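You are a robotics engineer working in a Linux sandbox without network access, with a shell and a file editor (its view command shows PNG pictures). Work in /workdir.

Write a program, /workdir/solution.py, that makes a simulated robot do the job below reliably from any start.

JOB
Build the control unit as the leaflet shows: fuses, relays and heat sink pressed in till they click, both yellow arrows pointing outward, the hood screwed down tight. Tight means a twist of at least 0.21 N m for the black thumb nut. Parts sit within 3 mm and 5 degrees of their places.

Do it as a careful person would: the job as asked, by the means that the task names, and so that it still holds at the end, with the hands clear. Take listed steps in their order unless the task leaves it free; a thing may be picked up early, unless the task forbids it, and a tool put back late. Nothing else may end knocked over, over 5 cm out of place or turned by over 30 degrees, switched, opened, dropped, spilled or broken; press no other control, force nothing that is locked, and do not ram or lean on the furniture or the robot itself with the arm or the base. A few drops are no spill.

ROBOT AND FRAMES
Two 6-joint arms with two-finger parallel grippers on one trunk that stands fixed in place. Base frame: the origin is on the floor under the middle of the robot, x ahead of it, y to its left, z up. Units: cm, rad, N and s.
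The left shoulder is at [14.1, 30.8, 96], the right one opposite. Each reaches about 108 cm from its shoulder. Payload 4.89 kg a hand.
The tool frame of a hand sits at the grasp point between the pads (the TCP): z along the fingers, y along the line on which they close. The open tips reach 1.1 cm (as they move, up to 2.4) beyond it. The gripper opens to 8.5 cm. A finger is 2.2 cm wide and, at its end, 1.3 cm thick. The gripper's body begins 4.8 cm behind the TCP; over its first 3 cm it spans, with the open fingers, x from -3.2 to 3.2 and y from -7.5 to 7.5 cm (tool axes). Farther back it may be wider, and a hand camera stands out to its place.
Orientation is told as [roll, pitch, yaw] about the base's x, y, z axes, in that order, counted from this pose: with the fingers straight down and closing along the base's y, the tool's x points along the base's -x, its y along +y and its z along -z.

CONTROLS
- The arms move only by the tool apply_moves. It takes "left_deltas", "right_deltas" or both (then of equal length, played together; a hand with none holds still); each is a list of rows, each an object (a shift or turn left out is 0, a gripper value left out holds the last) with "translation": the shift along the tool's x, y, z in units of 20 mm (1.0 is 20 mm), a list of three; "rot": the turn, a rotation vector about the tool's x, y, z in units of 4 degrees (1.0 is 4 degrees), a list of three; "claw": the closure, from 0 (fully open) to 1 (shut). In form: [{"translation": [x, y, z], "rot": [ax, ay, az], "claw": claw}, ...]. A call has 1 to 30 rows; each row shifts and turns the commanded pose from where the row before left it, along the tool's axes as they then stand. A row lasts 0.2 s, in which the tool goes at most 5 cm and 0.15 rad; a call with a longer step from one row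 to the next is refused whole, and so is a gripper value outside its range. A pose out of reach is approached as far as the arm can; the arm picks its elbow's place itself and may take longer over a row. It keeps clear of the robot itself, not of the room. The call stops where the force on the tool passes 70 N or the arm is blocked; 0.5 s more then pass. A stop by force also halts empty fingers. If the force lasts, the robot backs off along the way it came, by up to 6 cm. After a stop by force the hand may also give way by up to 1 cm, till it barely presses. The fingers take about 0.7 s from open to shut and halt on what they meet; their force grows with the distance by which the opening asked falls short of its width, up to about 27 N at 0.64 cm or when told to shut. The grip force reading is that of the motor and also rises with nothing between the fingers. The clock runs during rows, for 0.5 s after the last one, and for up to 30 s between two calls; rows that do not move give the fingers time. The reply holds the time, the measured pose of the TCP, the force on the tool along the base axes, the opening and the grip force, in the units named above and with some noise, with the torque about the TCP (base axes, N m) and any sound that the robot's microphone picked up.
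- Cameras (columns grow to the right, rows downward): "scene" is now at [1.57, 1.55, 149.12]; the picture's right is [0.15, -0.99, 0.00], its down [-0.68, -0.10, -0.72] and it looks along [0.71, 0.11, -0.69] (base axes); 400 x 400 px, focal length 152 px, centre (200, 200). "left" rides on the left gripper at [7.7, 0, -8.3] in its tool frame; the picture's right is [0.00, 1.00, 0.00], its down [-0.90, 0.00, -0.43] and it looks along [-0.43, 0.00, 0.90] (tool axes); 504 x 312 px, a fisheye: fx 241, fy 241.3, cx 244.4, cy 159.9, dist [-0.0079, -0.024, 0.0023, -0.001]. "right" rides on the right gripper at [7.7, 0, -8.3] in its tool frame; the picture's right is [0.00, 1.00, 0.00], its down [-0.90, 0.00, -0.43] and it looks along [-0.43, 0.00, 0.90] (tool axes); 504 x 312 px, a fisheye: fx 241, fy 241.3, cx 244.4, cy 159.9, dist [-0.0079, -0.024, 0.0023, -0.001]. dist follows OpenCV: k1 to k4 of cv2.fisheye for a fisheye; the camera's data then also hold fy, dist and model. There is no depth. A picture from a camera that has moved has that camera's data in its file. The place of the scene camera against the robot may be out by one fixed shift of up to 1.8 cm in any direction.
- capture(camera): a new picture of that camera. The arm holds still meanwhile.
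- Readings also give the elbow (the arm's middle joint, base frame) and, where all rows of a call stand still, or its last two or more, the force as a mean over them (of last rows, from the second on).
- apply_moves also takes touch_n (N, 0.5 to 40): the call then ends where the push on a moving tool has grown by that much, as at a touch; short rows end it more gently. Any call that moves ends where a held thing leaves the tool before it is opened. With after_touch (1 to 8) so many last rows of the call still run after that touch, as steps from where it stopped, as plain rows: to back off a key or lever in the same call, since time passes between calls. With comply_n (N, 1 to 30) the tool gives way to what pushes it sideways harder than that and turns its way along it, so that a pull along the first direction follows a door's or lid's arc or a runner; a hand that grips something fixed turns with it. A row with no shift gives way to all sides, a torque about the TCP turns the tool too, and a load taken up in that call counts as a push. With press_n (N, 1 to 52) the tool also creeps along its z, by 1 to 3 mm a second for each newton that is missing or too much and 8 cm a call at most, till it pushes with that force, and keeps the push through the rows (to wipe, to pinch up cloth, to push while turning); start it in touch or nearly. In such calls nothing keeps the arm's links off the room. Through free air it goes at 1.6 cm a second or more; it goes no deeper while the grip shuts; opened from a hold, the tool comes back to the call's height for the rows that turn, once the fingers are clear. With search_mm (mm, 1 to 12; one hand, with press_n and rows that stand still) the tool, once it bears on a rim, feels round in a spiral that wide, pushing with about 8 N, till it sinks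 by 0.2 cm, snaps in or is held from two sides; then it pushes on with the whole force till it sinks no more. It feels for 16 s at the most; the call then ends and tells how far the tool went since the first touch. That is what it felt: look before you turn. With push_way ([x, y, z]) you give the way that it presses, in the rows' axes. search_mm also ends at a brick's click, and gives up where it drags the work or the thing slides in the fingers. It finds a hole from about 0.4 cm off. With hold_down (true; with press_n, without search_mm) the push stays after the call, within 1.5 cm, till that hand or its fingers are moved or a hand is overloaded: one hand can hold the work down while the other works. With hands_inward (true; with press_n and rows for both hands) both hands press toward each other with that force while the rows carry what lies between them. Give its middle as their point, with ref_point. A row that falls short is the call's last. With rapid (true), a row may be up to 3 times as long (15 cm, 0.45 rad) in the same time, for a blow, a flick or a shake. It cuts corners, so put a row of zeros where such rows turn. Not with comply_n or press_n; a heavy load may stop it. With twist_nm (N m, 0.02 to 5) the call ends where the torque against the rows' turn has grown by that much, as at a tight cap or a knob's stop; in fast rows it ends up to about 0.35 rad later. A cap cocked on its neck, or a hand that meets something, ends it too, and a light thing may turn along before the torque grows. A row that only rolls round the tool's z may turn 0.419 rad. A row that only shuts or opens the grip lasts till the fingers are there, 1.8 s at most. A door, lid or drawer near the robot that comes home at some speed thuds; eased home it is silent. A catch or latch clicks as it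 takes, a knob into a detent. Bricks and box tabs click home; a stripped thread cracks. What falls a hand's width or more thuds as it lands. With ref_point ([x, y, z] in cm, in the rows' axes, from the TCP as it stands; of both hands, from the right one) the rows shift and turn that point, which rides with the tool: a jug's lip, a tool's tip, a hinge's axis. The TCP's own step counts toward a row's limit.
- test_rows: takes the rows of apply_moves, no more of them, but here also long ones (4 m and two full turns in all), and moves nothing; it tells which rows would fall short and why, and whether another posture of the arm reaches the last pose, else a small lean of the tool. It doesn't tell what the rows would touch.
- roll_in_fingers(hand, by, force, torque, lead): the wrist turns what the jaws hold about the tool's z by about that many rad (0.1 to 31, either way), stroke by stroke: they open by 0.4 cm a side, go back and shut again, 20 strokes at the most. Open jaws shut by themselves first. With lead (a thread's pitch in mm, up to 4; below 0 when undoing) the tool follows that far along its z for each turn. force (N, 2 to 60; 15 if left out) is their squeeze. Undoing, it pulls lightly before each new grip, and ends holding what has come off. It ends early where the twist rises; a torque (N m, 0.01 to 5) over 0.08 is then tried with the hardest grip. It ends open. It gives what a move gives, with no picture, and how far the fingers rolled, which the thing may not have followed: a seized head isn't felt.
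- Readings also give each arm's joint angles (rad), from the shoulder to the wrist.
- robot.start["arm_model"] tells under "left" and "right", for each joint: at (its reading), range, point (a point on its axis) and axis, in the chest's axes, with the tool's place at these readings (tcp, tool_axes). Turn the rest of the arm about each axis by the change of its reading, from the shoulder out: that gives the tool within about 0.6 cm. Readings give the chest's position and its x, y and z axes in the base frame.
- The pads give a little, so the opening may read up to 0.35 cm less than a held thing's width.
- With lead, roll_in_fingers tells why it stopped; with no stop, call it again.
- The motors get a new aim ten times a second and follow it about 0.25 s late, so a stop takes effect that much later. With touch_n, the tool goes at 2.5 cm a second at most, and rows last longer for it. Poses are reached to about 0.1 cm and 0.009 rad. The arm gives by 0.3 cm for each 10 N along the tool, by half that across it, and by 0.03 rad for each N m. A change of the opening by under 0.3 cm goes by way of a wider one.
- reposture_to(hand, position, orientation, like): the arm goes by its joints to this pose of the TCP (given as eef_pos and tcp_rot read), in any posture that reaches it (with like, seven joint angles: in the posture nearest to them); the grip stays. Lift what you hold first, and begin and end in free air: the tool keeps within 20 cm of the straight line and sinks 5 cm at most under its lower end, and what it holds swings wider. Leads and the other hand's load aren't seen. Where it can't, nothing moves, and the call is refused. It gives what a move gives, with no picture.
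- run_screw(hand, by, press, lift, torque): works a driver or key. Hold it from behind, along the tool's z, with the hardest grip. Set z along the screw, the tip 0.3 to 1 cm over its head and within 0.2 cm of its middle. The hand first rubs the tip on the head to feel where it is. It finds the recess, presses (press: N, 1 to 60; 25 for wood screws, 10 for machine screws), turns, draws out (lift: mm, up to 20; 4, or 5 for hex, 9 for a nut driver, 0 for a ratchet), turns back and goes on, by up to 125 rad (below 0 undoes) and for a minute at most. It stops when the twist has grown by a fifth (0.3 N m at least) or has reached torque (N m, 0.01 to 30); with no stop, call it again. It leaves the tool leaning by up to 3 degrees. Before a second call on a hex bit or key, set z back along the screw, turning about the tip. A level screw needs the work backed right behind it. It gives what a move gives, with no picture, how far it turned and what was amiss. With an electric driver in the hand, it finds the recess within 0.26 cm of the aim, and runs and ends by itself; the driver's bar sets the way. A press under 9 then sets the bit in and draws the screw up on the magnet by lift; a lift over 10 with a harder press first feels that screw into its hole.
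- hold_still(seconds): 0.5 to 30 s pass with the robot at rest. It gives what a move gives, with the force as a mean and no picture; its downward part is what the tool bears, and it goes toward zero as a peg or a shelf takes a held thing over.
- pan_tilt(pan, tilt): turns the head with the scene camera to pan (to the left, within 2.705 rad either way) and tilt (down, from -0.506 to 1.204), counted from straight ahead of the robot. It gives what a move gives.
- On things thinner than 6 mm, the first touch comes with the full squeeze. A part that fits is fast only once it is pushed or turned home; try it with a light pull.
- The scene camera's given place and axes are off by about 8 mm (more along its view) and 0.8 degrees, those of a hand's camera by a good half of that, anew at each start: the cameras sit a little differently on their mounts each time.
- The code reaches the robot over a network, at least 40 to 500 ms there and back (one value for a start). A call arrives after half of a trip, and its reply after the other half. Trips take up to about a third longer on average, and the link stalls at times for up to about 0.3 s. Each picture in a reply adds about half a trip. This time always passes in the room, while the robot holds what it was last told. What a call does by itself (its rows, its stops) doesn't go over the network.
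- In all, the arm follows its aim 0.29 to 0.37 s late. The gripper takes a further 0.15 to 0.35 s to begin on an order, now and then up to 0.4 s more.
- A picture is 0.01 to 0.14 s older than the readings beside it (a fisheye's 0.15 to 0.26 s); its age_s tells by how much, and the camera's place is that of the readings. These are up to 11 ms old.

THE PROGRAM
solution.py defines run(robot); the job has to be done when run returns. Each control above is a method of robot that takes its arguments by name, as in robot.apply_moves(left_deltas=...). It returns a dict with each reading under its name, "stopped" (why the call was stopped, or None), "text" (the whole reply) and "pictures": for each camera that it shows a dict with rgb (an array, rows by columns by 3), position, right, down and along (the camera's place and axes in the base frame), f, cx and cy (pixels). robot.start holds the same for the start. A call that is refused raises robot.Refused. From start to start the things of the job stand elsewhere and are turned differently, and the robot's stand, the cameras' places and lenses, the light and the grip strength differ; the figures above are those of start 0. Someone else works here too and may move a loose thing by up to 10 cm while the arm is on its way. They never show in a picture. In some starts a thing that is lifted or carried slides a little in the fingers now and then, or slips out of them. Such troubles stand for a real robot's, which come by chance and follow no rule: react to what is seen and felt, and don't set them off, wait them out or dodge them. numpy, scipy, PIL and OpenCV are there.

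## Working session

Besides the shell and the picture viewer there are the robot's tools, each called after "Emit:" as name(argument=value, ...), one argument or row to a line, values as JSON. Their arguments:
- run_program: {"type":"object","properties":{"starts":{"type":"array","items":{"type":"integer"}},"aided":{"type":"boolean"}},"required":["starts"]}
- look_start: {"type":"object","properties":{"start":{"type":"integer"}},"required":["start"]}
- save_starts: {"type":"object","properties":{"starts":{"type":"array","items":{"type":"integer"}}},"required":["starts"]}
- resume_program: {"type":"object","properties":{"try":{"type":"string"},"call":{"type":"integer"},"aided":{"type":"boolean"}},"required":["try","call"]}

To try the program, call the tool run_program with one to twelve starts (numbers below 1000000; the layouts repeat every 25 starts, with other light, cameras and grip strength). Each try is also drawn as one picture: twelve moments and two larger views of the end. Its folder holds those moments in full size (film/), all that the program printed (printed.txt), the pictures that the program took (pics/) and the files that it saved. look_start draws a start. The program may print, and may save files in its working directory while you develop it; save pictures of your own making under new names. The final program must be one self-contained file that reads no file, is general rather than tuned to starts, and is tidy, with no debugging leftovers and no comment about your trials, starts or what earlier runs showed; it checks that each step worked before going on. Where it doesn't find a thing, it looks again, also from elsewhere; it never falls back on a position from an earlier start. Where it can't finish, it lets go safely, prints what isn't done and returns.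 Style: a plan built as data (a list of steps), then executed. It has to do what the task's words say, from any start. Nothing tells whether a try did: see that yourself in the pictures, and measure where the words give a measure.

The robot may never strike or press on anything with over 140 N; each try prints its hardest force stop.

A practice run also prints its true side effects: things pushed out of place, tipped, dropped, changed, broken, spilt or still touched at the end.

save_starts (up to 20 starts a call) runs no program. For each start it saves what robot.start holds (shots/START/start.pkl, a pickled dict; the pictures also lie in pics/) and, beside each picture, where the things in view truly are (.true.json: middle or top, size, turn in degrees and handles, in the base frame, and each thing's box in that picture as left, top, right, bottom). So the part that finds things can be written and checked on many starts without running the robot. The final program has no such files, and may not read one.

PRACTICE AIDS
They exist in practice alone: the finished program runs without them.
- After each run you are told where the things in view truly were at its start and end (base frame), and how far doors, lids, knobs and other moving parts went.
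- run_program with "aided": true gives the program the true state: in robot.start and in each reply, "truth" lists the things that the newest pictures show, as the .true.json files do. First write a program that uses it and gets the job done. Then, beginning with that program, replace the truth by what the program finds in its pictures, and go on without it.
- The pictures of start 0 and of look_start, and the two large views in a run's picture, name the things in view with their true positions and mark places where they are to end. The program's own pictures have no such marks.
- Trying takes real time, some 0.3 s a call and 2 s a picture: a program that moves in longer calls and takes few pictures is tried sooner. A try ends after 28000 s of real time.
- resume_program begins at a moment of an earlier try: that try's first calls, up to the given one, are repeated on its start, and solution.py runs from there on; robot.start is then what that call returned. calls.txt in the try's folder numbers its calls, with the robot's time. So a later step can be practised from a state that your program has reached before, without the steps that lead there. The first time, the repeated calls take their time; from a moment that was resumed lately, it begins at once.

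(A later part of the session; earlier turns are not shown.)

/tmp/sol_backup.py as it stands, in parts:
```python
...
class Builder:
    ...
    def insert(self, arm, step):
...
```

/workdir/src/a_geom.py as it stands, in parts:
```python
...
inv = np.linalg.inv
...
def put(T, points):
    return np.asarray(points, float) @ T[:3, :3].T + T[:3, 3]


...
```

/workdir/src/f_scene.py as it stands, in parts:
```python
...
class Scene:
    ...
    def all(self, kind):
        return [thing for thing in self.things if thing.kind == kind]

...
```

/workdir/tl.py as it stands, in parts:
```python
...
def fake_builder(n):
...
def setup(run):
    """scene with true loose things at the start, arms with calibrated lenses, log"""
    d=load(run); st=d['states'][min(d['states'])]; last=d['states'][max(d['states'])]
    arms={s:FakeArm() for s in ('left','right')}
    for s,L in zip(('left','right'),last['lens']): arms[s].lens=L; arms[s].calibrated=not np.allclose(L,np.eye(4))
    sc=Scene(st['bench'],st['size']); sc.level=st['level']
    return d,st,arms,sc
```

```bash
cd /workdir && cat dev.py dl.py tl.py show.py; ls runs
```

```text
# ================= development logging (not part of the final program)
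import pickle as _pk, time as _time, traceback as _tb, base64 as _b64, zlib as _zl
np.set_printoptions(precision=3, suppress=True, linewidth=220)
LOG = []; SEEN = {}; STATES = {}
FILL = False
STOP_AT = 99
NAMES = {'board':'control board','spacer':'white spacer','fan':'cooling fan','inlet':'mains inlet','hood':'clear hood','fuse':'cartridge fuse','relay':'plug-in relay','sink':'heat sink','nut':'black thumb nut','rest':'fuse rest','chassis':'steel chassis','leaflet':'leaflet'}
KIND = {v: k for k, v in NAMES.items()}
def truthing(t):
    k = KIND.get(t['name'])
    if not k: return None
    T = flat(*t['centre'][:2], t['centre'][2] if k == 'fuse' else t['foot_top_z'][0], np.radians(t['yaw']) + (np.pi if k == 'fan' else 0))
    if k == 'leaflet': T = T @ flat(0, -9.65, 0)
    u = Thing(k, T); u.tilt = t.get('tilt', 0); return u
def _fmt(a):
    if isinstance(a, (float, np.floating)): return '%.3f' % a
    return str(a)
def log(*a):
    t = ' '.join(map(_fmt, a)).replace("the force on the tool changed by as much as was asked; the commanded pose now lies on the row's line, as far along as the tool got", 'TOUCH')
    for side in ('left', 'right'): t = t.replace(side + '_wrist_torque', 'tq').replace(side + '_gripper_width', 'w').replace(side + '_finger_force', 'ff').replace(side + '_mean force', 'mf').replace(' (%s hand)' % side, '')
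    LINES.append('[%d %.0fs %s] %s' % (SPY.n, SPY.last.get('clock', 0), SPY.tag, t))
LINES = []; BRAG = []; ONLY = None
def brag(t): BRAG.append(t)
def keep(**k): LOG[-1].setdefault('kept', {}).update(k)
def after_slip(builder, arm, lost):
    tag('slip'); place = (arm.pose @ arm.hold)[:3, 3] * (1, 1, 0) + (0, 0, builder.scene.level + 1)
    arm.grip(FULL_OPENING); arm.look()
    out = arm.posture(frame(place, DOWN))[0]
    for swing in (0, 1.6, -1.6):
        for more in (0, 4, 8):
            T = arm.drawn_in(builder.viewpoint(arm, place, 22 + more, out + swing))
            if builder.usable(arm, T):
                builder.travel(arm, T); arm.look(); keep(lens=arm.lens, place=place, things=[(t.kind, t.pose, t.fitted) for t in builder.scene.things], kind=lost.kind, hold=arm.hold); break
    c = [t for t in SPY.truth or [] if KIND.get(t['name']) == lost.kind and not any(k.kind == lost.kind and np.linalg.norm(k.place[:2] - t['centre'][:2]) < 1 for k in builder.scene.things)]
    if not c: brag('not seen'); raise Done()
    t = min(c, key=lambda t: np.linalg.norm(t['centre'] - place)); u = truthing(t)
    local = put(inv(builder.scene.all('chassis')[0].pose), t['centre'])
    log('slipped', t, place, local); brag('fell %s tilt %s' % (local.round(1), t.get('tilt')))
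    if (u.tilt > 10 and u.kind != 'fuse'): raise Done()
    builder.scene.things.append(u)
def tag(t): SPY.tag = t
def brief(reply):
    plain = ('clock', 'eef_pos', 'tcp_rot', 'wrist_force', 'joint', 'elbow', 'chest', 'head pan', 'truth')
    other = 'right_' if SPY.side == 'left' else 'left_'
    return ' | '.join(l for l in reply['text'].split('\n') if not any(p in l.split(':')[0] for p in plain) and not l.startswith(other) and not l.startswith('stopped in row'))
def versus(kind, pose, tool=None):
    c = [u for u in map(truthing, SPY.truth or []) if u and u.kind == kind]
    if not c: return ''
    u = min(c, key=lambda u: np.linalg.norm(u.place - pose[:3, 3]))
    return 'truth-est %s yaw %.1f tilt %s' % (((u.place - pose[:3, 3]) @ (np.eye(3) if tool is None else tool[:3, :3])).round(2), np.degrees(wrap(heading(u.pose) - heading(pose), u.period or 1e-9)), u.tilt)
def audit(builder, what):
    scene = builder.scene
    T = [u for u in map(truthing, SEEN.values()) if u]; SEEN.clear()
    out = []; used = set()
    for u in T:
        c = [t for t in scene.things if t.kind == u.kind and np.linalg.norm(t.place[:2] - u.place[:2]) < 2.5]
        if c:
            t = min(c, key=lambda t: np.linalg.norm(t.place - u.place)); used.add(t); d = np.linalg.norm(t.place[:2] - u.place[:2]); a = np.degrees(wrap(heading(u.pose) - heading(t.pose), u.period or 1e-9))
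            if what == 'survey' or d > 0.6 or abs(a) > 6: out.append('%s %.1f/%.0f' % (u.kind, d, a))
        else:
            out.append('**MISSED %s %s' % (u.kind, u.place.round(1)))
            if what == 'survey': brag('missed-' + u.kind)
            if FILL and what == 'survey': scene.things.append(u)
    if T and what == 'survey': out += ['**EXTRA %s %s' % (t.kind, t.place.round(1)) for t in scene.things if t not in used and t not in T]
    counts = collections.Counter(t.kind for t in scene.things)
    if out or not T: log(what, '; '.join(out), dict(counts) if what != 'hover' or not T else '')
class Done(BaseException): pass
def checkpoint(builder, number):
    if ONLY and PLAN[number].kind not in ONLY: return True
    STATES[number] = dict(call=SPY.n, level=builder.scene.level, bench=builder.scene.bench, size=builder.scene.size, lens=[a.lens for a in builder.arms], things=[(t.kind, t.pose, t.fitted) for t in builder.scene.things])
    LINES.append('======== step %d %s cpu %.0f' % (number, PLAN[number].kind, _time.process_time())); brag('|' + PLAN[number].kind[:3])
    SEEN.clear()
    if number >= STOP_AT: raise Done()
class Spy:
    def __init__(s, robot):
        s._r = robot; s.start = robot.start; s.Refused = robot.Refused; s.last = robot.start; s.n = 0; s.pics = 0; s.tag = ''; s.calls = []; s.truth = None; s.side = 'left'
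    def __getattr__(s, name):
        f = getattr(s._r, name)
        def call(**kw):
            r = f(**kw); s.n += 1
            if name == 'capture':
                s.pics += 1
                p = r['pictures'][kw['camera']]
                LOG.append(dict(n=s.n, tag=s.tag, hand=kw['camera'], pic={k: v for k, v in p.items() if k != 'rgb'}, truth=r.get('truth'),
                                last={k: v for k, v in s.last.items() if k not in ('pictures', 'arm_model', 'truth')}))
                s.truth = r.get('truth')
                for t in s.truth or []: SEEN[(t['name'], round(t['centre'][0]), round(t['centre'][1]))] = t
            else:
                s.last = r; s.side = kw.get('hand') or ('left' if 'left_deltas' in kw else 'right')
                s.calls.append(dict(n=s.n, tag=s.tag, name=name, kw={k: (len(v) if 'deltas' in k else v) for k, v in kw.items()}, r={k: v for k, v in r.items() if k not in ('pictures', 'truth')}))
                extra = [k for k in r if 'sound' in k or 'heard' in k]
                if extra: log('SOUND', {k: r[k] for k in extra}); brag(str(r[extra[0]]))
            return r
        return call
_run = run
def run(robot):
    global SPY
    SPY = Spy(robot); t0 = _time.time(); c0 = _time.process_time()
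    try:
        _run(SPY)
    except Done:
        pass
    except Exception:
        LINES.append(_tb.format_exc()); brag('CRASH ' + _tb.format_exc()[-300:])
    finally:
        _pk.dump(dict(log=LOG, calls=SPY.calls, states=STATES, start={k: v for k, v in SPY.start.items() if k not in ('pictures', 'truth')}), open('log.pkl', 'wb'))
        open('dev.txt', 'w').write('\n'.join(LINES) + '\n'); print(' '.join(BRAG))
        print('real %.0f s, cpu %.0f s, calls %d, pictures %d, clock %s' % (_time.time() - t0, _time.process_time() - c0, SPY.n, SPY.pics, SPY.last.get('clock')))
import pickle,glob,cv2,numpy as np,os
def load(run):
    if not os.path.isdir(run): run=glob.glob('/workdir/runs/'+run+'*')[0]
    d=pickle.load(open(run+'/log.pkl','rb'))
    fs=[f for f in sorted(glob.glob(run+'/pics/*.png'),key=lambda f:int(os.path.basename(f).split('_')[0])) if not os.path.basename(f).startswith('000')]
    for l,f in zip(d['log'],fs):
        assert l['hand'] in os.path.basename(f),(f,l['hand'])
        l['pic']['rgb']=np.ascontiguousarray(cv2.imread(f)[...,::-1]); l['file']=f
    return d
def m(ims,out,cols=3):
    ims=list(ims)
    while len(ims)%cols: ims.append(ims[0]*0)
    cv2.imwrite(out,np.vstack([np.hstack(ims[i:i+cols]) for i in range(0,len(ims),cols)])[...,::-1])
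import os,glob,pickle,json,sys,time
for f in sorted(glob.glob('/workdir/src/*.py')): exec(compile(open(f).read(),f,'exec'))
from dl import load,m
np.set_printoptions(precision=3,suppress=True,linewidth=200)
class FakeArm:
    def __init__(s,lens=None): s.lens=np.eye(4) if lens is None else nudge(np.array(lens)); s.opening=8.5; s.calibrated=lens is not None
def mkview(l,arms):
    a=arms[l['hand']]; a.opening=l['last'][l['hand']+'_gripper_width']; v=View(a,l['pic']); v.log=l; return v
NAMES={'board':'control board','spacer':'white spacer','fan':'cooling fan','inlet':'mains inlet','hood':'clear hood','fuse':'cartridge fuse','relay':'plug-in relay','sink':'heat sink','nut':'black thumb nut','rest':'fuse rest','chassis':'steel chassis','leaflet':'leaflet'}
KIND={v:k for k,v in NAMES.items()}
def truthing(t):
    k=KIND.get(t['name'])
    if not k: return None
    T=flat(*t['centre'][:2],t['centre'][2] if k=='fuse' else t['foot_top_z'][0],np.radians(t['yaw']))
    if k=='leaflet': T=T@flat(0,-9.65,0)
    return Thing(k,T)
def draw(view,things,size=None,S=500,others=(),at=None):
    uvs=[visible_edges(t.shape,t.pose,view,[o for o in others if o is not t])[1] for t in things]; uv=np.vstack(uvs+[np.zeros((0,2))])
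    if at is not None: c=np.array(at); h=size
    elif len(uv): c=(uv.min(0)+uv.max(0))/2; h=size or (np.ptp(uv,axis=0).max()/2+8)
    else: c=view.centre; h=160
    f=S/(2*h); M=np.array([[f,0,S/2-f*c[0]],[0,f,S/2-f*c[1]]])
    im=cv2.warpAffine(view.data['rgb'],M,(S,S),flags=cv2.INTER_CUBIC)
    for k,uv in enumerate(uvs):
        for a in uv@M[:,:2].T+M[:,2]: cv2.circle(im,tuple(map(int,np.round(a))),1,[(255,0,0),(0,255,255),(255,0,255)][k%3],-1)
    return im

def report(scene,truth):
    T=[t for t in map(truthing,truth) if t]; used=set(); out=[]
    for t in scene.things:
        c=[(np.linalg.norm(t.place[:2]-u.place[:2]),i) for i,u in enumerate(T) if u.kind==t.kind]
        d,i=min(c) if c else (99,0)
        if d<2.5:
            used.add(i); out.append('%s %.1f/%.0f e%.1f'%(t.kind,d,np.degrees(wrap(heading(t.pose)-heading(T[i].pose)+(np.pi if t.kind=='fan' else 0),t.period or 1e-9)),t.evidence))
        else: out.append('**FALSE %s %s e%.2f'%(t.kind,t.place.round(1),t.evidence))
    out+=['**MISSED %s %s'%(u.kind,u.place.round(1)) for i,u in enumerate(T) if i not in used]
    return '; '.join(out)
def alltruth(L):
    seen={}
    for l in L:
        for t in l['truth'] or []: seen[(t['name'],round(t['centre'][0]),round(t['centre'][1]))]=t
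    return list(seen.values())
def log(*a): pass
def tag(*a): pass
def brag(*a): pass
def keep(**a): pass
class FakeRobot:
    def __init__(s,n): s.start=pickle.load(open(f'/workdir/shots/{n}/start.pkl','rb'))
def layout(n):
    seen={}
    for f in glob.glob(f'/workdir/shots/{n}/**/*.true.json',recursive=True):
        d=json.load(open(f)); d=d if isinstance(d,list) else d.get('things',d.get('truth'))
        for t in d: seen[(t['name'],tuple(t['centre']))]=t
    out=[u for u in map(truthing,seen.values()) if u]
    for u in out:
        if u.kind=='fan': u.pose=u.pose@flat(0,0,0,np.pi)
    return out
def fake_builder(n):
    b=Builder(FakeRobot(n)); b.scene=sc=Scene(*find_bench(b.robot.start['pictures']['scene']))
    sc.things=layout(n)
    if not sc.all('chassis'): sc.things.append(Thing('chassis',flat(74.7,26,74,-np.pi/2) if n not in (14,21) else flat(73.3,-38.4,74,-np.pi/4)))
    ch=sc.all('chassis')[0]; ch.fitted=True
    if not sc.all('leaflet'): sc.things.append(Thing('leaflet',ch.pose@flat(8,31.5,0)))
    sc.wall=ch.pose@flat(0,52,0)
    b.fitter=min(b.arms,key=lambda a:a.stretch(frame(ch.place,DOWN)))
    return b
def truthing(t):
    k=KIND.get(t['name'])
    if not k: return None
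    T=flat(*t['centre'][:2],t['centre'][2] if k=='fuse' else t['foot_top_z'][0],np.radians(t['yaw'])+(np.pi if k=='fan' else 0))
    if k=='leaflet': T=T@flat(0,-9.65,0)
    u=Thing(k,T); u.tilt=t.get('tilt',0); return u
def setup(run):
    """scene with true loose things at the start, arms with calibrated lenses, log"""
    d=load(run); st=d['states'][min(d['states'])]; last=d['states'][max(d['states'])]
    arms={s:FakeArm() for s in ('left','right')}
    for s,L in zip(('left','right'),last['lens']): arms[s].lens=L; arms[s].calibrated=not np.allclose(L,np.eye(4))
    sc=Scene(st['bench'],st['size']); sc.level=st['level']
    return d,st,arms,sc
"""python show.py RUN n1 n2 ... : zoomed pictures by call number"""
import sys
from dl import *
d=load(sys.argv[1]); o=dict(a.split('=') for a in sys.argv[2:] if '=' in a); ns=[int(a) for a in sys.argv[2:] if '=' not in a]
h=int(o.get('h',110)); S=int(o.get('s',480)); cy=int(o.get('cy',175)); cx=int(o.get('cx',246))
ims=[]
for n in ns:
    l=min(d['log'],key=lambda l:abs(l['n']-n)); f=S/(2*h)
    im=cv2.warpAffine(l['pic']['rgb'],np.array([[f,0,S/2-f*cx],[0,f,S/2-f*cy]]),(S,S),flags=cv2.INTER_CUBIC)
    cv2.putText(im,'%d %s'%(l['n'],l['tag']),(4,16),0,0.55,(255,0,0),2); ims.append(im)
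m(ims,o.get('out','/tmp/a.png'),int(o.get('cols',4)))
002_start1
004_start1
005_start1
006_start6
007_start1
008_start6
009_start2
009_start7
010_start17
011_start17
012_start17
012_start2
012_start30
012_start5
013_start1
014_start100
014_start101
014_start102
014_start103
014_start104
014_start105
014_start106
014_start107
014_start108
014_start109
014_start110
014_start111
015_start13
015_start4
016_start13
016_start4
017_start112
017_start113
017_start114
017_start115
017_start116
017_start117
017_start118
017_start119
017_start120
017_start121
017_start122
017_start123
```

```bash
cd /workdir && ls runs/017_start117 runs/017_start117/film | head -40; cat runs/017_start117/printed.txt; cat /tmp/sv.py; head -c 5000 runs/017_start117/dev.txt
```

```text
runs/017_start117:
calls.txt
dev.txt
film
film.png
log.pkl
pics
printed.txt
solution.py

runs/017_start117/film:
00_0s.png
01_41s.png
02_114s.png
03_151s.png
04_191s.png
05_248s.png
06_349s.png
07_435s.png
08_540s.png
09_678s.png
10_1014s.png
11_1232s.png
|spa t2.01 p0.06 |spa t0.10 |spa t0.12 |spa t2.08 p0.06 |boa t0.05 |fus t0.33 snap p-0.02 |fus t0.40 p0.23 snap p-0.07 |sin TROUBLE(the sink is not where it was) TROUBLE(the sink is not where it was) TROUBLE(the sink is not where it was) snap t0.37 |rel snap t0.10 |rel snap t0.07 |inl t0.94 p0.92 p0.92 probe t0.09 |fan t1.06 p0.06 |hoo t0.10 |nut t0.71 r38.0 |nut t0.70 r38.0
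real 1208 s, cpu 118 s, calls 435, pictures 127, clock 1231.6
import sys; sys.path.insert(0,'/workdir')
from tl import *
ims=[]
for r in sys.argv[1:]:
    d=load(r); ims+=[l['pic']['rgb'] for l in d['log'] if l['tag']=='survey'][:4]
m(ims,'/tmp/a.png',4)
[27 66s calibrate] calibration left [-0.211 -0.087  0.162 -0.008  0.003  0.008 -0.041  0.444  0.004 -0.008] 0.603 7
[27 66s calibrate] survey board 0.0/-1; spacer 0.0/0; spacer 0.0/-0; spacer 0.1/-0; spacer 0.0/-0; fan 0.1/0; inlet 0.0/-1; hood 0.2/0; fuse 0.3/1; fuse 0.4/2; relay 0.1/-1; relay 0.2/-1; sink 0.2/-0; nut 0.1/-0; nut 0.1/-0; rest 0.1/-0; chassis 0.1/-0; **EXTRA leaflet [101.9   9.8  74. ]; **EXTRA fan [59.  55.9 74. ] {'leaflet': 1, 'chassis': 1, 'hood': 1, 'board': 1, 'rest': 1, 'inlet': 1, 'relay': 2, 'fan': 2, 'nut': 2, 'sink': 1, 'spacer': 4, 'fuse': 2}
======== step 0 spacer cpu 41
[30 108s hover spacer] grasp left 1.180 0.000 0.020
[32 110s close spacer] close look 0.584 [-0.005  0.005  0.     0.     0.     0.   ] truth-est [ 0.06 -0.01 -0.  ] yaw -0.0 tilt 0
[35 116s close spacer] gripped 1.100 [ 0.6 -0.6 -0.2] [-0.075  0.157 -0.018 -0.004 -0.004  0.006]
[37 117s held spacer] hold 1.100 0.271 -0.000 0.000 truth-est [-0.05 -0.03  0.  ] yaw -0.0 tilt 0
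[39 123s seat spacer] hold 1.100 0.308 -0.000 0.000 truth-est [-0.08 -0.   -0.02] yaw -0.0 tilt 0
[39 123s seat spacer] host 0.503 [-0.027  0.035  0.     0.     0.    -0.002] truth-est [ 0.02 -0.1  -0.  ] yaw 0.1 tilt 0
[39 123s seat spacer] align [-0.081 -0.071  0.    -0.002  0.002 -0.008]
[41 125s seat spacer] hold 1.100 0.416 -0.050 0.000 truth-est [-0.12 -0.11 -0.02] yaw 0.0 tilt 0
[41 125s seat spacer] host 0.507 [ 0.006 -0.002  0.     0.     0.     0.001] truth-est [ 0.02 -0.09 -0.  ] yaw -0.0 tilt 0
[41 125s seat spacer] align [ 0.037 -0.062  0.    -0.002  0.002  0.008]
[43 127s seat spacer] hold 1.100 0.283 -0.000 0.000 truth-est [-0.15 -0.05 -0.03] yaw 0.0 tilt 0
[43 127s seat spacer] host 0.501 [-0.005 -0.002  0.     0.     0.    -0.001] truth-est [ 0.02 -0.09 -0.  ] yaw 0.1 tilt 0
[43 127s seat spacer] align [ 0.014  0.044  0.    -0.001  0.002 -0.002]
[44 130s seat spacer] lowered stopped in row 7: TOUCH 2.011 [-0.6 -1.   0.9] tq: [0.0, 0.02, 0.0] | w: 1.1 | ff: 31.6
[45 133s seat spacer] pressed 7 None 0.061 [-2.2  0.9  7.5] mf: [-1.12, 0.22, 3.42] | tq: [0.03, 0.04, 0.02] | w: 1.1 | ff: 32.1
[50 141s done spacer] host 0.577 [ 0.021 -0.021  0.     0.     0.     0.003] truth-est [ 0.   -0.07 -0.  ] yaw -0.1 tilt 0
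[50 141s done spacer] done 0.397 [ 0.04   0.011  0.119  0.021 -0.009 -0.   ] truth-est [ 0.02 -0.06  0.07] yaw -0.0 tilt 0       
======== step 1 spacer cpu 46
[52 146s hover spacer] hover **MISSED fuse [92.5 41.9 75.3] 
[53 151s hover spacer] grasp left 1.180 0.000 -0.956
[55 154s close spacer] close look 0.417 [ 0.04  -0.002  0.     0.     0.     0.   ] truth-est [ 0.03  0.01 -0.  ] yaw -0.0 tilt 0
[58 159s close spacer] gripped 1.130 [ 0.5 -0.1 -0.3] [-0.009 -0.103  0.008  0.002  0.006  0.002]
[60 161s held spacer] hold 1.130 0.338 0.050 0.000 truth-est [-0.03 -0.03 -0.01] yaw -0.0 tilt 0
[62 166s seat spacer] hold 1.130 0.300 0.050 0.000 truth-est [ 0.   -0.09  0.03] yaw 0.0 tilt 1
[62 166s seat spacer] host 0.652 [-0.023 -0.001  0.     0.     0.    -0.003] truth-est [ 0.03 -0.07 -0.  ] yaw 0.0 tilt 0
[62 166s seat spacer] align [-0.056 -0.206  0.    -0.005 -0.002 -0.001]
[64 168s seat spacer] hold 1.130 0.316 0.050 0.000 truth-est [-0.05 -0.05  0.02] yaw 0.0 tilt 1
[64 168s seat spacer] host 0.660 [-0.024 -0.001  0.     0.     0.     0.   ] truth-est [ 0.05 -0.07 -0.  ] yaw 0.0 tilt 0
[64 168s seat spacer] align [-0.018  0.109  0.    -0.005 -0.002 -0.001]
[66 170s seat spacer] hold 1.130 0.317 0.050 0.000 truth-est [-0.07 -0.04  0.02] yaw 0.0 tilt 1
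[66 170s seat spacer] host 0.661 [-0.01  -0.005  0.     0.     0.    -0.   ] truth-est [ 0.06 -0.07 -0.  ] yaw 0.1 tilt 0
[66 170s seat spacer] align [-0.009  0.013  0.    -0.005 -0.002 -0.002]
[67 175s seat spacer] lowered stopped in row 17: TOUCH 0.098 [2.2 1.9 0.9] tq: [0.01, -0.04, 0.02] | w: 1.13 | ff: 31.9
[72 182s done spacer] host 0.614 [0.028 0.005 0.    0.    0.    0.002] truth-est [ 0.03 -0.07 -0.  ] yaw -0.0 tilt 0
[72 182s done spacer] done 0.500 [-0.003 -0.016  0.088 -0.005 -0.009 -0.   ] truth-est [ 0.03 -0.07  0.07] yaw 0.0 tilt 0      
======== step 2 spacer cpu 51
[75 191s hover spacer] grasp left 1.180 0.000 -0.067
[77 194s close spacer] close look 0.523 [ 0.023 -0.008  0.     0.     0.     0.   ] truth-est [-0.02 -0.03 -0.  ] yaw -0.0 tilt 0
[80 200s close spacer] gripped 1.170 [-0.3 -0.3  0.6] [ 0.025 -0.104 -0.005 -0.003  0.003 -0.004]
[82 201s held spacer] hold 1.170 0.344 0.050 0.000 truth-est [ 0.03 -0.04  0.03] yaw -0.0 tilt 0
[84 208s seat spacer] hold 1.170 0.279 0.100 0.000 truth-est [-0.07 -0.01 -0.  ] yaw -0.0 tilt 0
[84 208s seat spacer] host 0.683 [ 0.034 -0.001  0.     0.     0.     0.   ] truth-est [-0.   -0.07 -0.  ] yaw -0.1 tilt 0
[84 208s seat spacer] align [ 0.132  0.009  0.    -0.    -0.001  0.006]
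[86 210s seat spacer] hold 1.170 0.241 0.100 0.000 truth-est [-0.1  -0.02  0.01] yaw 0.0 tilt 0
[86 210s seat spacer] host 0.686 [-0.011  0.01   0.     0.     0.     0.   ] truth-est [ 0.01 -0.08 -0.  ] yaw -0.1 tilt 0
[86 210s seat sp
```

View /workdir/start0/pics/000_scene.png

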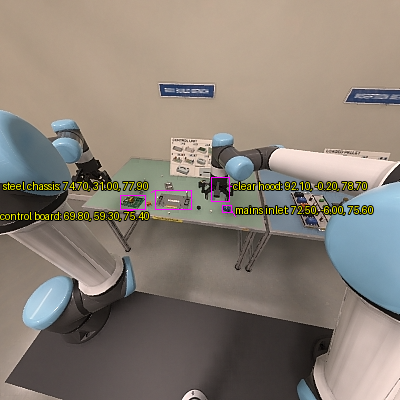

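```bash
cd /workdir && python /tmp/sv.py 017_start117 017_start123 017_start119 && cat /tmp/dg.py && for r in runs/017*; do echo $r; head -1 $r/printed.txt | cut -c1-600; done
```

```text
import sys; sys.path.insert(0,'/workdir')
from tl import *
R=collections.defaultdict(list)
for run in sorted(glob.glob('/workdir/runs/017*')+glob.glob('/workdir/runs/014*')):
    d,st,arms,sc=setup(run)
    for l in d['log']:
        if l['tag'].split()[0] not in('survey','calibrate','hover') or not arms[l['hand']].calibrated: continue
        v=mkview(l,arms); T=[u for u in map(truthing,l['truth']) if u]; C=sc.colours(v)
        lin=np.log(v.image+8); tint=tint_of(v.image)
        for u in T:
            if u.kind not in SIGNS or u.kind in('chassis',) or u.place[2]>(75.4 if u.kind=='fuse' else 74.1): continue
            u.pose=frame((0,0,sc.level-74))@u.pose
            others=[o for o in T if o is not u and o.kind!='leaflet']
            if sc.share_in_view(u,v,others)<0.9 or v.scale(u.place)<4.5: continue
            p,q=sc.track(u,[v],0.15,0,others); u.pose=p
            s=silhouette(v,u); inner=cv2.erode(s.astype(np.uint8),np.ones((3,3)))>0
            if inner.sum()<4: continue
            ring=silhouette(v,u,8)&~silhouette(v,u,4)
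            dt=np.median(tint[ring],0)-np.median(tint[inner],0); dl=np.median(lin[inner].mean(1))-np.median(lin[ring].mean(1))
            R[u.kind].append((v.scale(u.place),q,(C[SIGNS[u.kind][0]]&s).sum()/s.sum(),*dt,dl,int(run[-3:]),l['n']))
pickle.dump(dict(R),open('/tmp/R.pkl','wb'))
for k,v in R.items():
    v=np.array(v); print(k,len(v))
    for name,i in (('q',1),('col',2),('red',3),('blue',4),('light',5)): print('   ',name,np.percentile(v[:,i],(1,5,25,50,75,95,99)))
    for lo,hi in ((4.5,6),(6,8),(8,11),(11,30)):
        w=v[(v[:,0]>lo)&(v[:,0]<hi)]
        if len(w): print('    scale',lo,len(w),'q',np.percentile(w[:,1],(2,10,50)))
runs/017_start112
missed-spacer |spa t0.09 |spa t2.11 p0.43 p0.12 |spa t0.07 |spa t0.10 |boa t0.87 p0.06 |fus t0.39 p0.27 snap p-0.06 |fus t0.38 p0.23 snap p-0.08 |sin snap t0.07 |rel snap t0.09 |rel snap t0.08 |inl t0.09 |fan t1.11 p0.37 p0.07 |hoo t0.11 |nut t1.10 p0.70 r38.0 |nut t1.22 p0.69 r38.0
runs/017_start113
|spa t0.08 |spa t2.07 p0.06 |spa t0.06 |spa t0.07 |boa t0.97 p0.08 |fus t0.39 snap p0.01 |fus t0.36 p0.20 snap p-0.08 |sin snap t0.06 |rel snap t0.11 |rel t0.52 snap p0.04 |inl t0.83 p0.04 |fan TROUBLE(the fan is not where it was) t0.06 |hoo t0.14 |nut t1.34 p1.25 p0.70 r37.9 |nut t1.39 p1.38 p1.38 probe t1.40 p1.39 p1.38 probe t1.30 p1.24 p0.71 r37.9
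runs/017_start114
missed-fuse missed-fuse |spa t0.09 |spa t0.08 |spa t0.06 |spa t0.07 |boa t0.04 |fus t0.27 p0.18 snap p-0.17 |fus t0.24 p0.17 snap p-0.16 |sin snap t0.10 |rel snap t0.07 |rel snap t0.09 |inl t1.01 p0.99 p0.98 probe t0.10 |fan t0.08 |hoo t0.13 |nut TROUBLE(the nut has slipped out) fell [34.8 -2.2  0.8] tilt 0 t1.33 p0.74 r38.1 |nut t1.28 p0.99 p0.67 r38.0
runs/017_start115
missed-spacer missed-spacer |spa t0.05 |spa t0.08 |spa t0.09 |spa t2.05 p0.05 |boa t0.05 |fus t0.37 snap p-0.03 |fus t0.37 snap p-0.06 |sin t0.47 snap p0.02 |rel snap t0.04 |rel snap t0.09 |inl t0.85 p0.07 |fan TROUBLE(the fan is not where it was) t1.09 p0.06 |hoo t0.12 |nut t1.30 p0.71 r37.9 |nut t1.29 p0.70 r37.9
runs/017_start116
missed-fuse missed-spacer |spa t0.08 |spa t0.08 |spa t2.01 p1.95 p0.92 probe t2.02 p1.98 p1.89 probe t1.92 p-0.04 |spa t0.06 |boa SLID0.65 t0.25 |fus t0.41 p0.23 snap p-0.09 |fus t0.21 snap p-0.13 |sin SLID0.60 snap t0.31 |rel snap t0.08 |rel t0.53 snap p0.05 |inl t0.91 p0.08 |fan t1.04 p0.04 |hoo SLID0.30 t0.14 WIDE |nut t0.66 r37.7 |nut t1.23 p0.67 r38.0
runs/017_start117
|spa t2.01 p0.06 |spa t0.10 |spa t0.12 |spa t2.08 p0.06 |boa t0.05 |fus t0.33 snap p-0.02 |fus t0.40 p0.23 snap p-0.07 |sin TROUBLE(the sink is not where it was) TROUBLE(the sink is not where it was) TROUBLE(the sink is not where it was) snap t0.37 |rel snap t0.10 |rel snap t0.07 |inl t0.94 p0.92 p0.92 probe t0.09 |fan t1.06 p0.06 |hoo t0.10 |nut t0.71 r38.0 |nut t0.70 r38.0
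runs/017_start118
missed-spacer missed-fuse missed-sink |spa t0.06 |spa t0.04 |spa t0.06 |spa t-0.07 |boa t0.07 |fus t0.38 p0.23 snap p-0.08 |fus t0.35 p-0.04 p-0.08 snap p-0.51 |sin snap t-0.03 |rel snap t0.07 |rel SLID0.35 snap t0.04 |inl t0.11 |fan SLID0.70 t0.06 |hoo t0.38 p0.24 WIDE |nut t1.32 p1.27 p0.70 r37.9 |nut t1.25 p0.72 r38.1
runs/017_start119
missed-fuse missed-nut |spa t0.74 p0.08 |spa t2.08 p1.17 p0.05 |spa TROUBLE(the spacer is not where it was) TROUBLE(the spacer is not where it was) t0.08 |spa t0.05 |boa t0.11 |fus t0.40 snap p0.01 |fus t0.38 p0.15 snap p-0.07 |sin snap t0.06 |rel snap t0.12 |rel snap t0.10 |inl t0.08 |fan t0.05 |hoo t1.55 p0.12 WIDE TROUBLE(the chassis is not where it was) TROUBLE(no hood is in sight) TROUBLE(no hood is in sight) TROUBLE(no hood is in sight) CRASH  1388, in take
runs/017_start120
missed-spacer missed-sink |spa t1.49 p0.07 |spa t2.12 p1.20 p0.06 |spa t1.52 p0.06 |spa t2.17 p2.09 p1.45 probe t2.04 p0.27 |boa t1.04 p1.04 p1.04 probe t0.95 p0.06 |fus t0.41 p0.05 p-0.00 snap p-0.13 |fus t0.36 p0.22 snap p-0.09 |sin snap t0.04 |rel snap t0.09 |rel t0.55 snap p0.04 |inl t0.08 |fan t1.05 p0.04 |hoo WIDE WIDE WIDE WIDE WIDE WIDE t0.09 WIDE TROUBLE(the chassis is not where it was) TROUBLE(no hood is in sight) TROUBLE(no hood is in sight) TROUBLE(no hood is in sight) CRASH  1388, in take
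runs/017_start121
missed-spacer missed-fuse |spa t2.05 p0.06 |spa t0.08 |spa t-0.07 |spa t0.08 |boa t0.10 |fus t0.34 p0.22 snap p-0.08 |fus t0.24 p0.09 snap p-0.20 |sin snap t0.07 |rel snap t0.06 |rel snap t0.06 |inl t0.03 |fan t0.09 |hoo t0.12 WIDE |nut t1.28 p0.66 r37.9 |nut t1.43 p1.43 p1.41 probe t0.70 r38.0
runs/017_start122
missed-inlet missed-nut |spa t1.07 p0.07 |spa t0.34 |spa t0.05 |spa t0.07 |boa t0.05 |fus t0.33 p0.13 p-0.06 snap p-0.21 |fus t0.36 p0.23 snap p-0.11 |sin TROUBLE(the sink is not where it was) snap t0.30 |rel snap t0.08 |rel t0.21 snap p0.09 |inl t0.83 p0.07 |fan TROUBLE(the fan is not where it was) TROUBLE(the fan is not where it was) t0.06 |hoo t0.13 |nut t1.40 p1.29 p0.71 r37.9 |nut t1.33 p1.23 p0.69 r37.9
runs/017_start123
missed-fuse missed-relay missed-rest missed-spacer missed-spacer |spa t0.10 |spa t0.08 |spa t0.23 |spa TROUBLE(the spacer is out of reach) TROUBLE(the spacer is out of reach) TROUBLE(the spacer is out of reach) TROUBLE(the spacer is out of reach) CRASH .carry_out(step)
```

View /tmp/a.png

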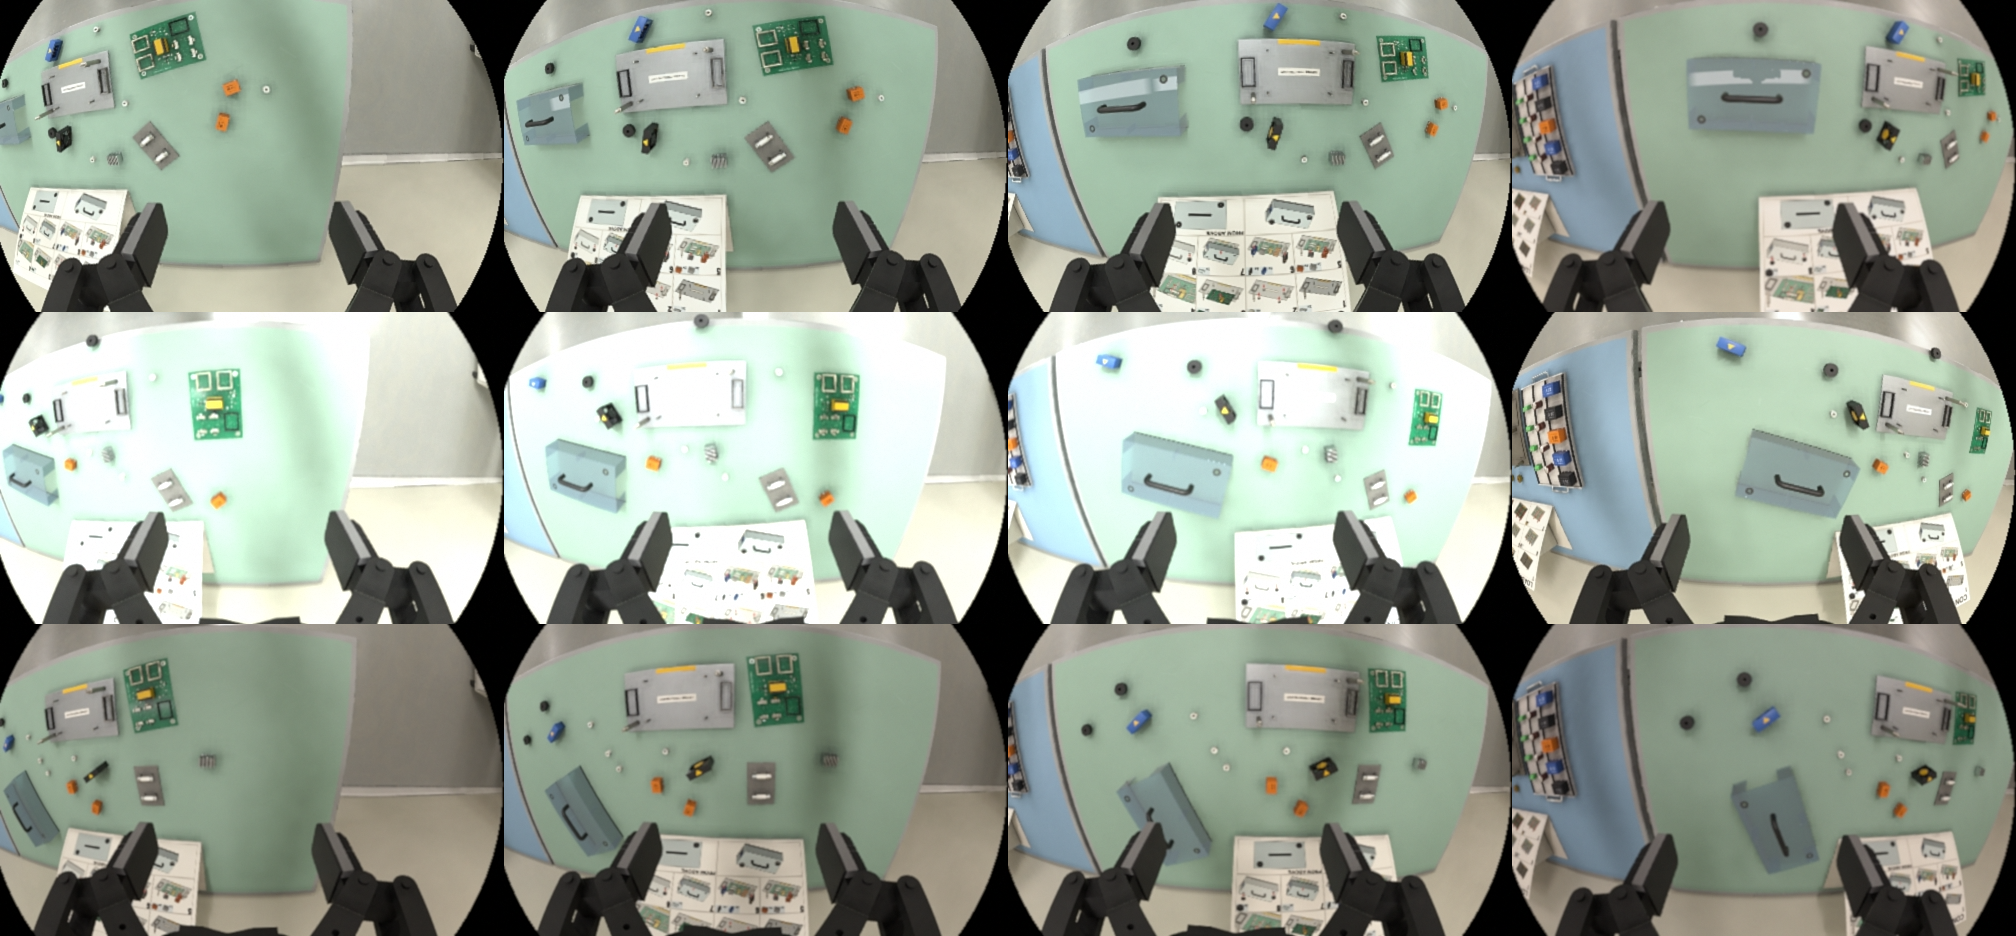

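```bash
cd /workdir && cat > /tmp/cl.py <<'E'
import sys,re; sys.path.insert(0,'/workdir')
from tl import *
R=collections.defaultdict(list)
for f in glob.glob('/workdir/runs/01[4-7]*/dev.txt'):
    for l in open(f):
        g=re.search(r'close (\w+)\] close look ([\d.-]+)',l)
        if g: R['close '+g[1]].append(float(g[2]))
        g=re.search(r'(seat|done) (\w+)\] host ([\d.-]+)',l)
        if g: R['host '+g[1]+' '+g[2]].append(float(g[3]))
for k in sorted(R): print(k,len(R[k]),np.sort(R[k])[:5].round(2),np.median(R[k]).round(2))
P=[]
for n in range(25):
    b=fake_builder(n); ch=b.scene.all('chassis')[0]
    P+=[put(inv(ch.pose),t.place) for t in b.scene.things if t.kind not in('leaflet','chassis')]
    if n<4: print(b.scene.size,put(inv(b.scene.bench),ch.place))
P=np.array(P); print(np.percentile(P[:,:2],(0,2,50,98,100),axis=0))
for r in ('017_start117','017_start123'):
    d,st,arms,sc=setup(r); print(sc.size,[(k,put(inv(sc.bench),p[:3,3]).round(1)) for k,p,f in st['things'] if k in('chassis','leaflet')])
E
python /tmp/cl.py
```

```text
close board 25 [0.63 0.63 0.64 0.64 0.66] 0.68
close fan 13 [0.71 0.73 0.74 0.74 0.74] 0.75
close fuse 56 [0.24 0.24 0.27 0.28 0.31] 0.44
close hood 18 [0.62 0.62 0.63 0.63 0.63] 0.65
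close inlet 15 [0.67 0.67 0.68 0.69 0.69] 0.7
close nut 29 [0.53 0.57 0.59 0.61 0.61] 0.63
close relay 24 [0.6  0.62 0.64 0.65 0.65] 0.68
close sink 13 [0.01 0.59 0.59 0.6  0.62] 0.63
close spacer 112 [0.04 0.06 0.34 0.34 0.35] 0.51
host done board 21 [0.54 0.6  0.6  0.6  0.61] 0.62
host done fan 11 [0.53 0.53 0.54 0.55 0.55] 0.56
host done fuse 26 [0.53 0.57 0.64 0.64 0.65] 0.67
host done hood 13 [0.19 0.22 0.27 0.29 0.29] 0.31
host done inlet 11 [0.49 0.51 0.53 0.53 0.54] 0.54
host done nut 22 [0.45 0.49 0.53 0.53 0.53] 0.56
host done relay 22 [0.58 0.58 0.59 0.6  0.6 ] 0.62
host done sink 11 [0.61 0.63 0.63 0.64 0.64] 0.64
host done spacer 94 [0.52 0.54 0.57 0.57 0.57] 0.63
host seat board 62 [0.07 0.08 0.08 0.08 0.43] 0.6
host seat fan 23 [0.52 0.53 0.55 0.55 0.55] 0.56
host seat fuse 78 [-0.    0.    0.01  0.06  0.06] 0.66
host seat hood 58 [0. 0. 0. 0. 0.] 0.39
host seat inlet 27 [0.58 0.58 0.58 0.58 0.59] 0.61
host seat nut 63 [0.46 0.46 0.46 0.48 0.49] 0.55
host seat relay 49 [0.52 0.52 0.53 0.55 0.55] 0.59
host seat sink 25 [0.62 0.62 0.62 0.63 0.63] 0.64
host seat spacer 212 [0.21 0.22 0.23 0.47 0.49] 0.64
[119.931  66.883] [  1.159 -20.168   0.   ]
[120.747  67.796] [  0.474 -20.798   0.   ]
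[123.092  68.326] [ -2.137 -20.86    0.   ]
[119.568  66.211] [  2.139 -19.349   0.   ]
[[-47.7   -14.5  ]
 [-41.568 -11.675]
 [ -7.7     7.1  ]
 [ 44.359  24.619]
 [ 48.2    29.2  ]]
[118.932  62.023] [('leaflet', array([10.7, 11. ,  0. ])), ('chassis', array([ -0. , -16.4,   0. ]))]
[117.012  59.331] [('leaflet', array([ 2.1, -2.3,  0. ])), ('chassis', array([ -0.1, -16.2,   0. ]))]
```

```bash
cd /workdir && grep -E "seat [a-z]+\] host (-?0\.[012])" runs/01[4-7]*/dev.txt | cut -c1-170 | awk 'NR%2==1' | head -24
```

```text
runs/014_start101/dev.txt:[254 459s seat fuse] host -0.004 [ 0.247  0.144  0.     0.     0.    -0.007] truth-est [ 0.35 -0.14  0.04] yaw 2.5 tilt 0
runs/014_start102/dev.txt:[171 336s seat fuse] host 0.166 [-0.263  0.266  0.     0.     0.    -0.028] truth-est [ 0.35 -0.22 -0.03] yaw -4.6 tilt 0
runs/014_start105/dev.txt:[159 331s seat fuse] host 0.000 [-0.3   -0.3    0.     0.     0.    -0.012] truth-est [0.29 0.12 0.12] yaw -1.2 tilt 0
runs/014_start109/dev.txt:[173 353s seat spacer] host 0.230 [ 0.172 -0.126  0.     0.     0.     0.009] truth-est [-0.03  0.14 -0.1 ] yaw -0.0 tilt 0
runs/014_start109/dev.txt:[208 425s seat spacer] host 0.218 [-0.06   0.063  0.     0.     0.    -0.   ] truth-est [ 0.2  -0.05 -0.1 ] yaw 0.5 tilt 0
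runs/014_start110/dev.txt:[194 418s seat fuse] host 0.072 [-0.276 -0.114  0.     0.     0.     0.008] truth-est [ 0.33  0.11 -0.  ] yaw -15.4 tilt 0
runs/014_start110/dev.txt:[232 507s seat fuse] host 0.079 [-0.278 -0.135  0.     0.     0.     0.005] truth-est [ 0.33  0.13 -0.  ] yaw -15.2 tilt 0
runs/014_start111/dev.txt:[179 360s seat board] host 0.075 [-0.299  0.105  0.     0.     0.     0.013] truth-est [ 0.42 -0.21 -0.09] yaw -0.1 tilt 0
runs/014_start111/dev.txt:[214 446s seat board] host 0.085 [-0.219  0.271  0.     0.     0.     0.032] truth-est [ 0.34 -0.38 -0.09] yaw -1.1 tilt 0
runs/015_start4/dev.txt:[37 98s seat hood] host 0.000 [-0.3   -0.3    0.     0.     0.    -0.013] truth-est [0.39 0.32 0.03] yaw 0.8 tilt 0
runs/015_start4/dev.txt:[73 185s seat hood] host 0.000 [-0.3   -0.3    0.     0.     0.    -0.013] truth-est [0.39 0.32 0.03] yaw 0.8 tilt 0
runs/017_start120/dev.txt:[344 681s seat hood] host 0.293 [ 0.022 -0.014  0.     0.     0.    -0.004] truth-est [ 0.03 -0.07 -0.01] yaw 0.3 tilt 0
runs/017_start120/dev.txt:[348 686s seat hood] host 0.276 [ 0.006 -0.01   0.     0.     0.     0.   ] truth-est [ 0.02 -0.04 -0.01] yaw 0.2 tilt 0
runs/017_start120/dev.txt:[354 696s seat hood] host 0.279 [-0.01   0.05   0.     0.     0.    -0.002] truth-est [ 0.01 -0.02 -0.01] yaw 0.3 tilt 0
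```

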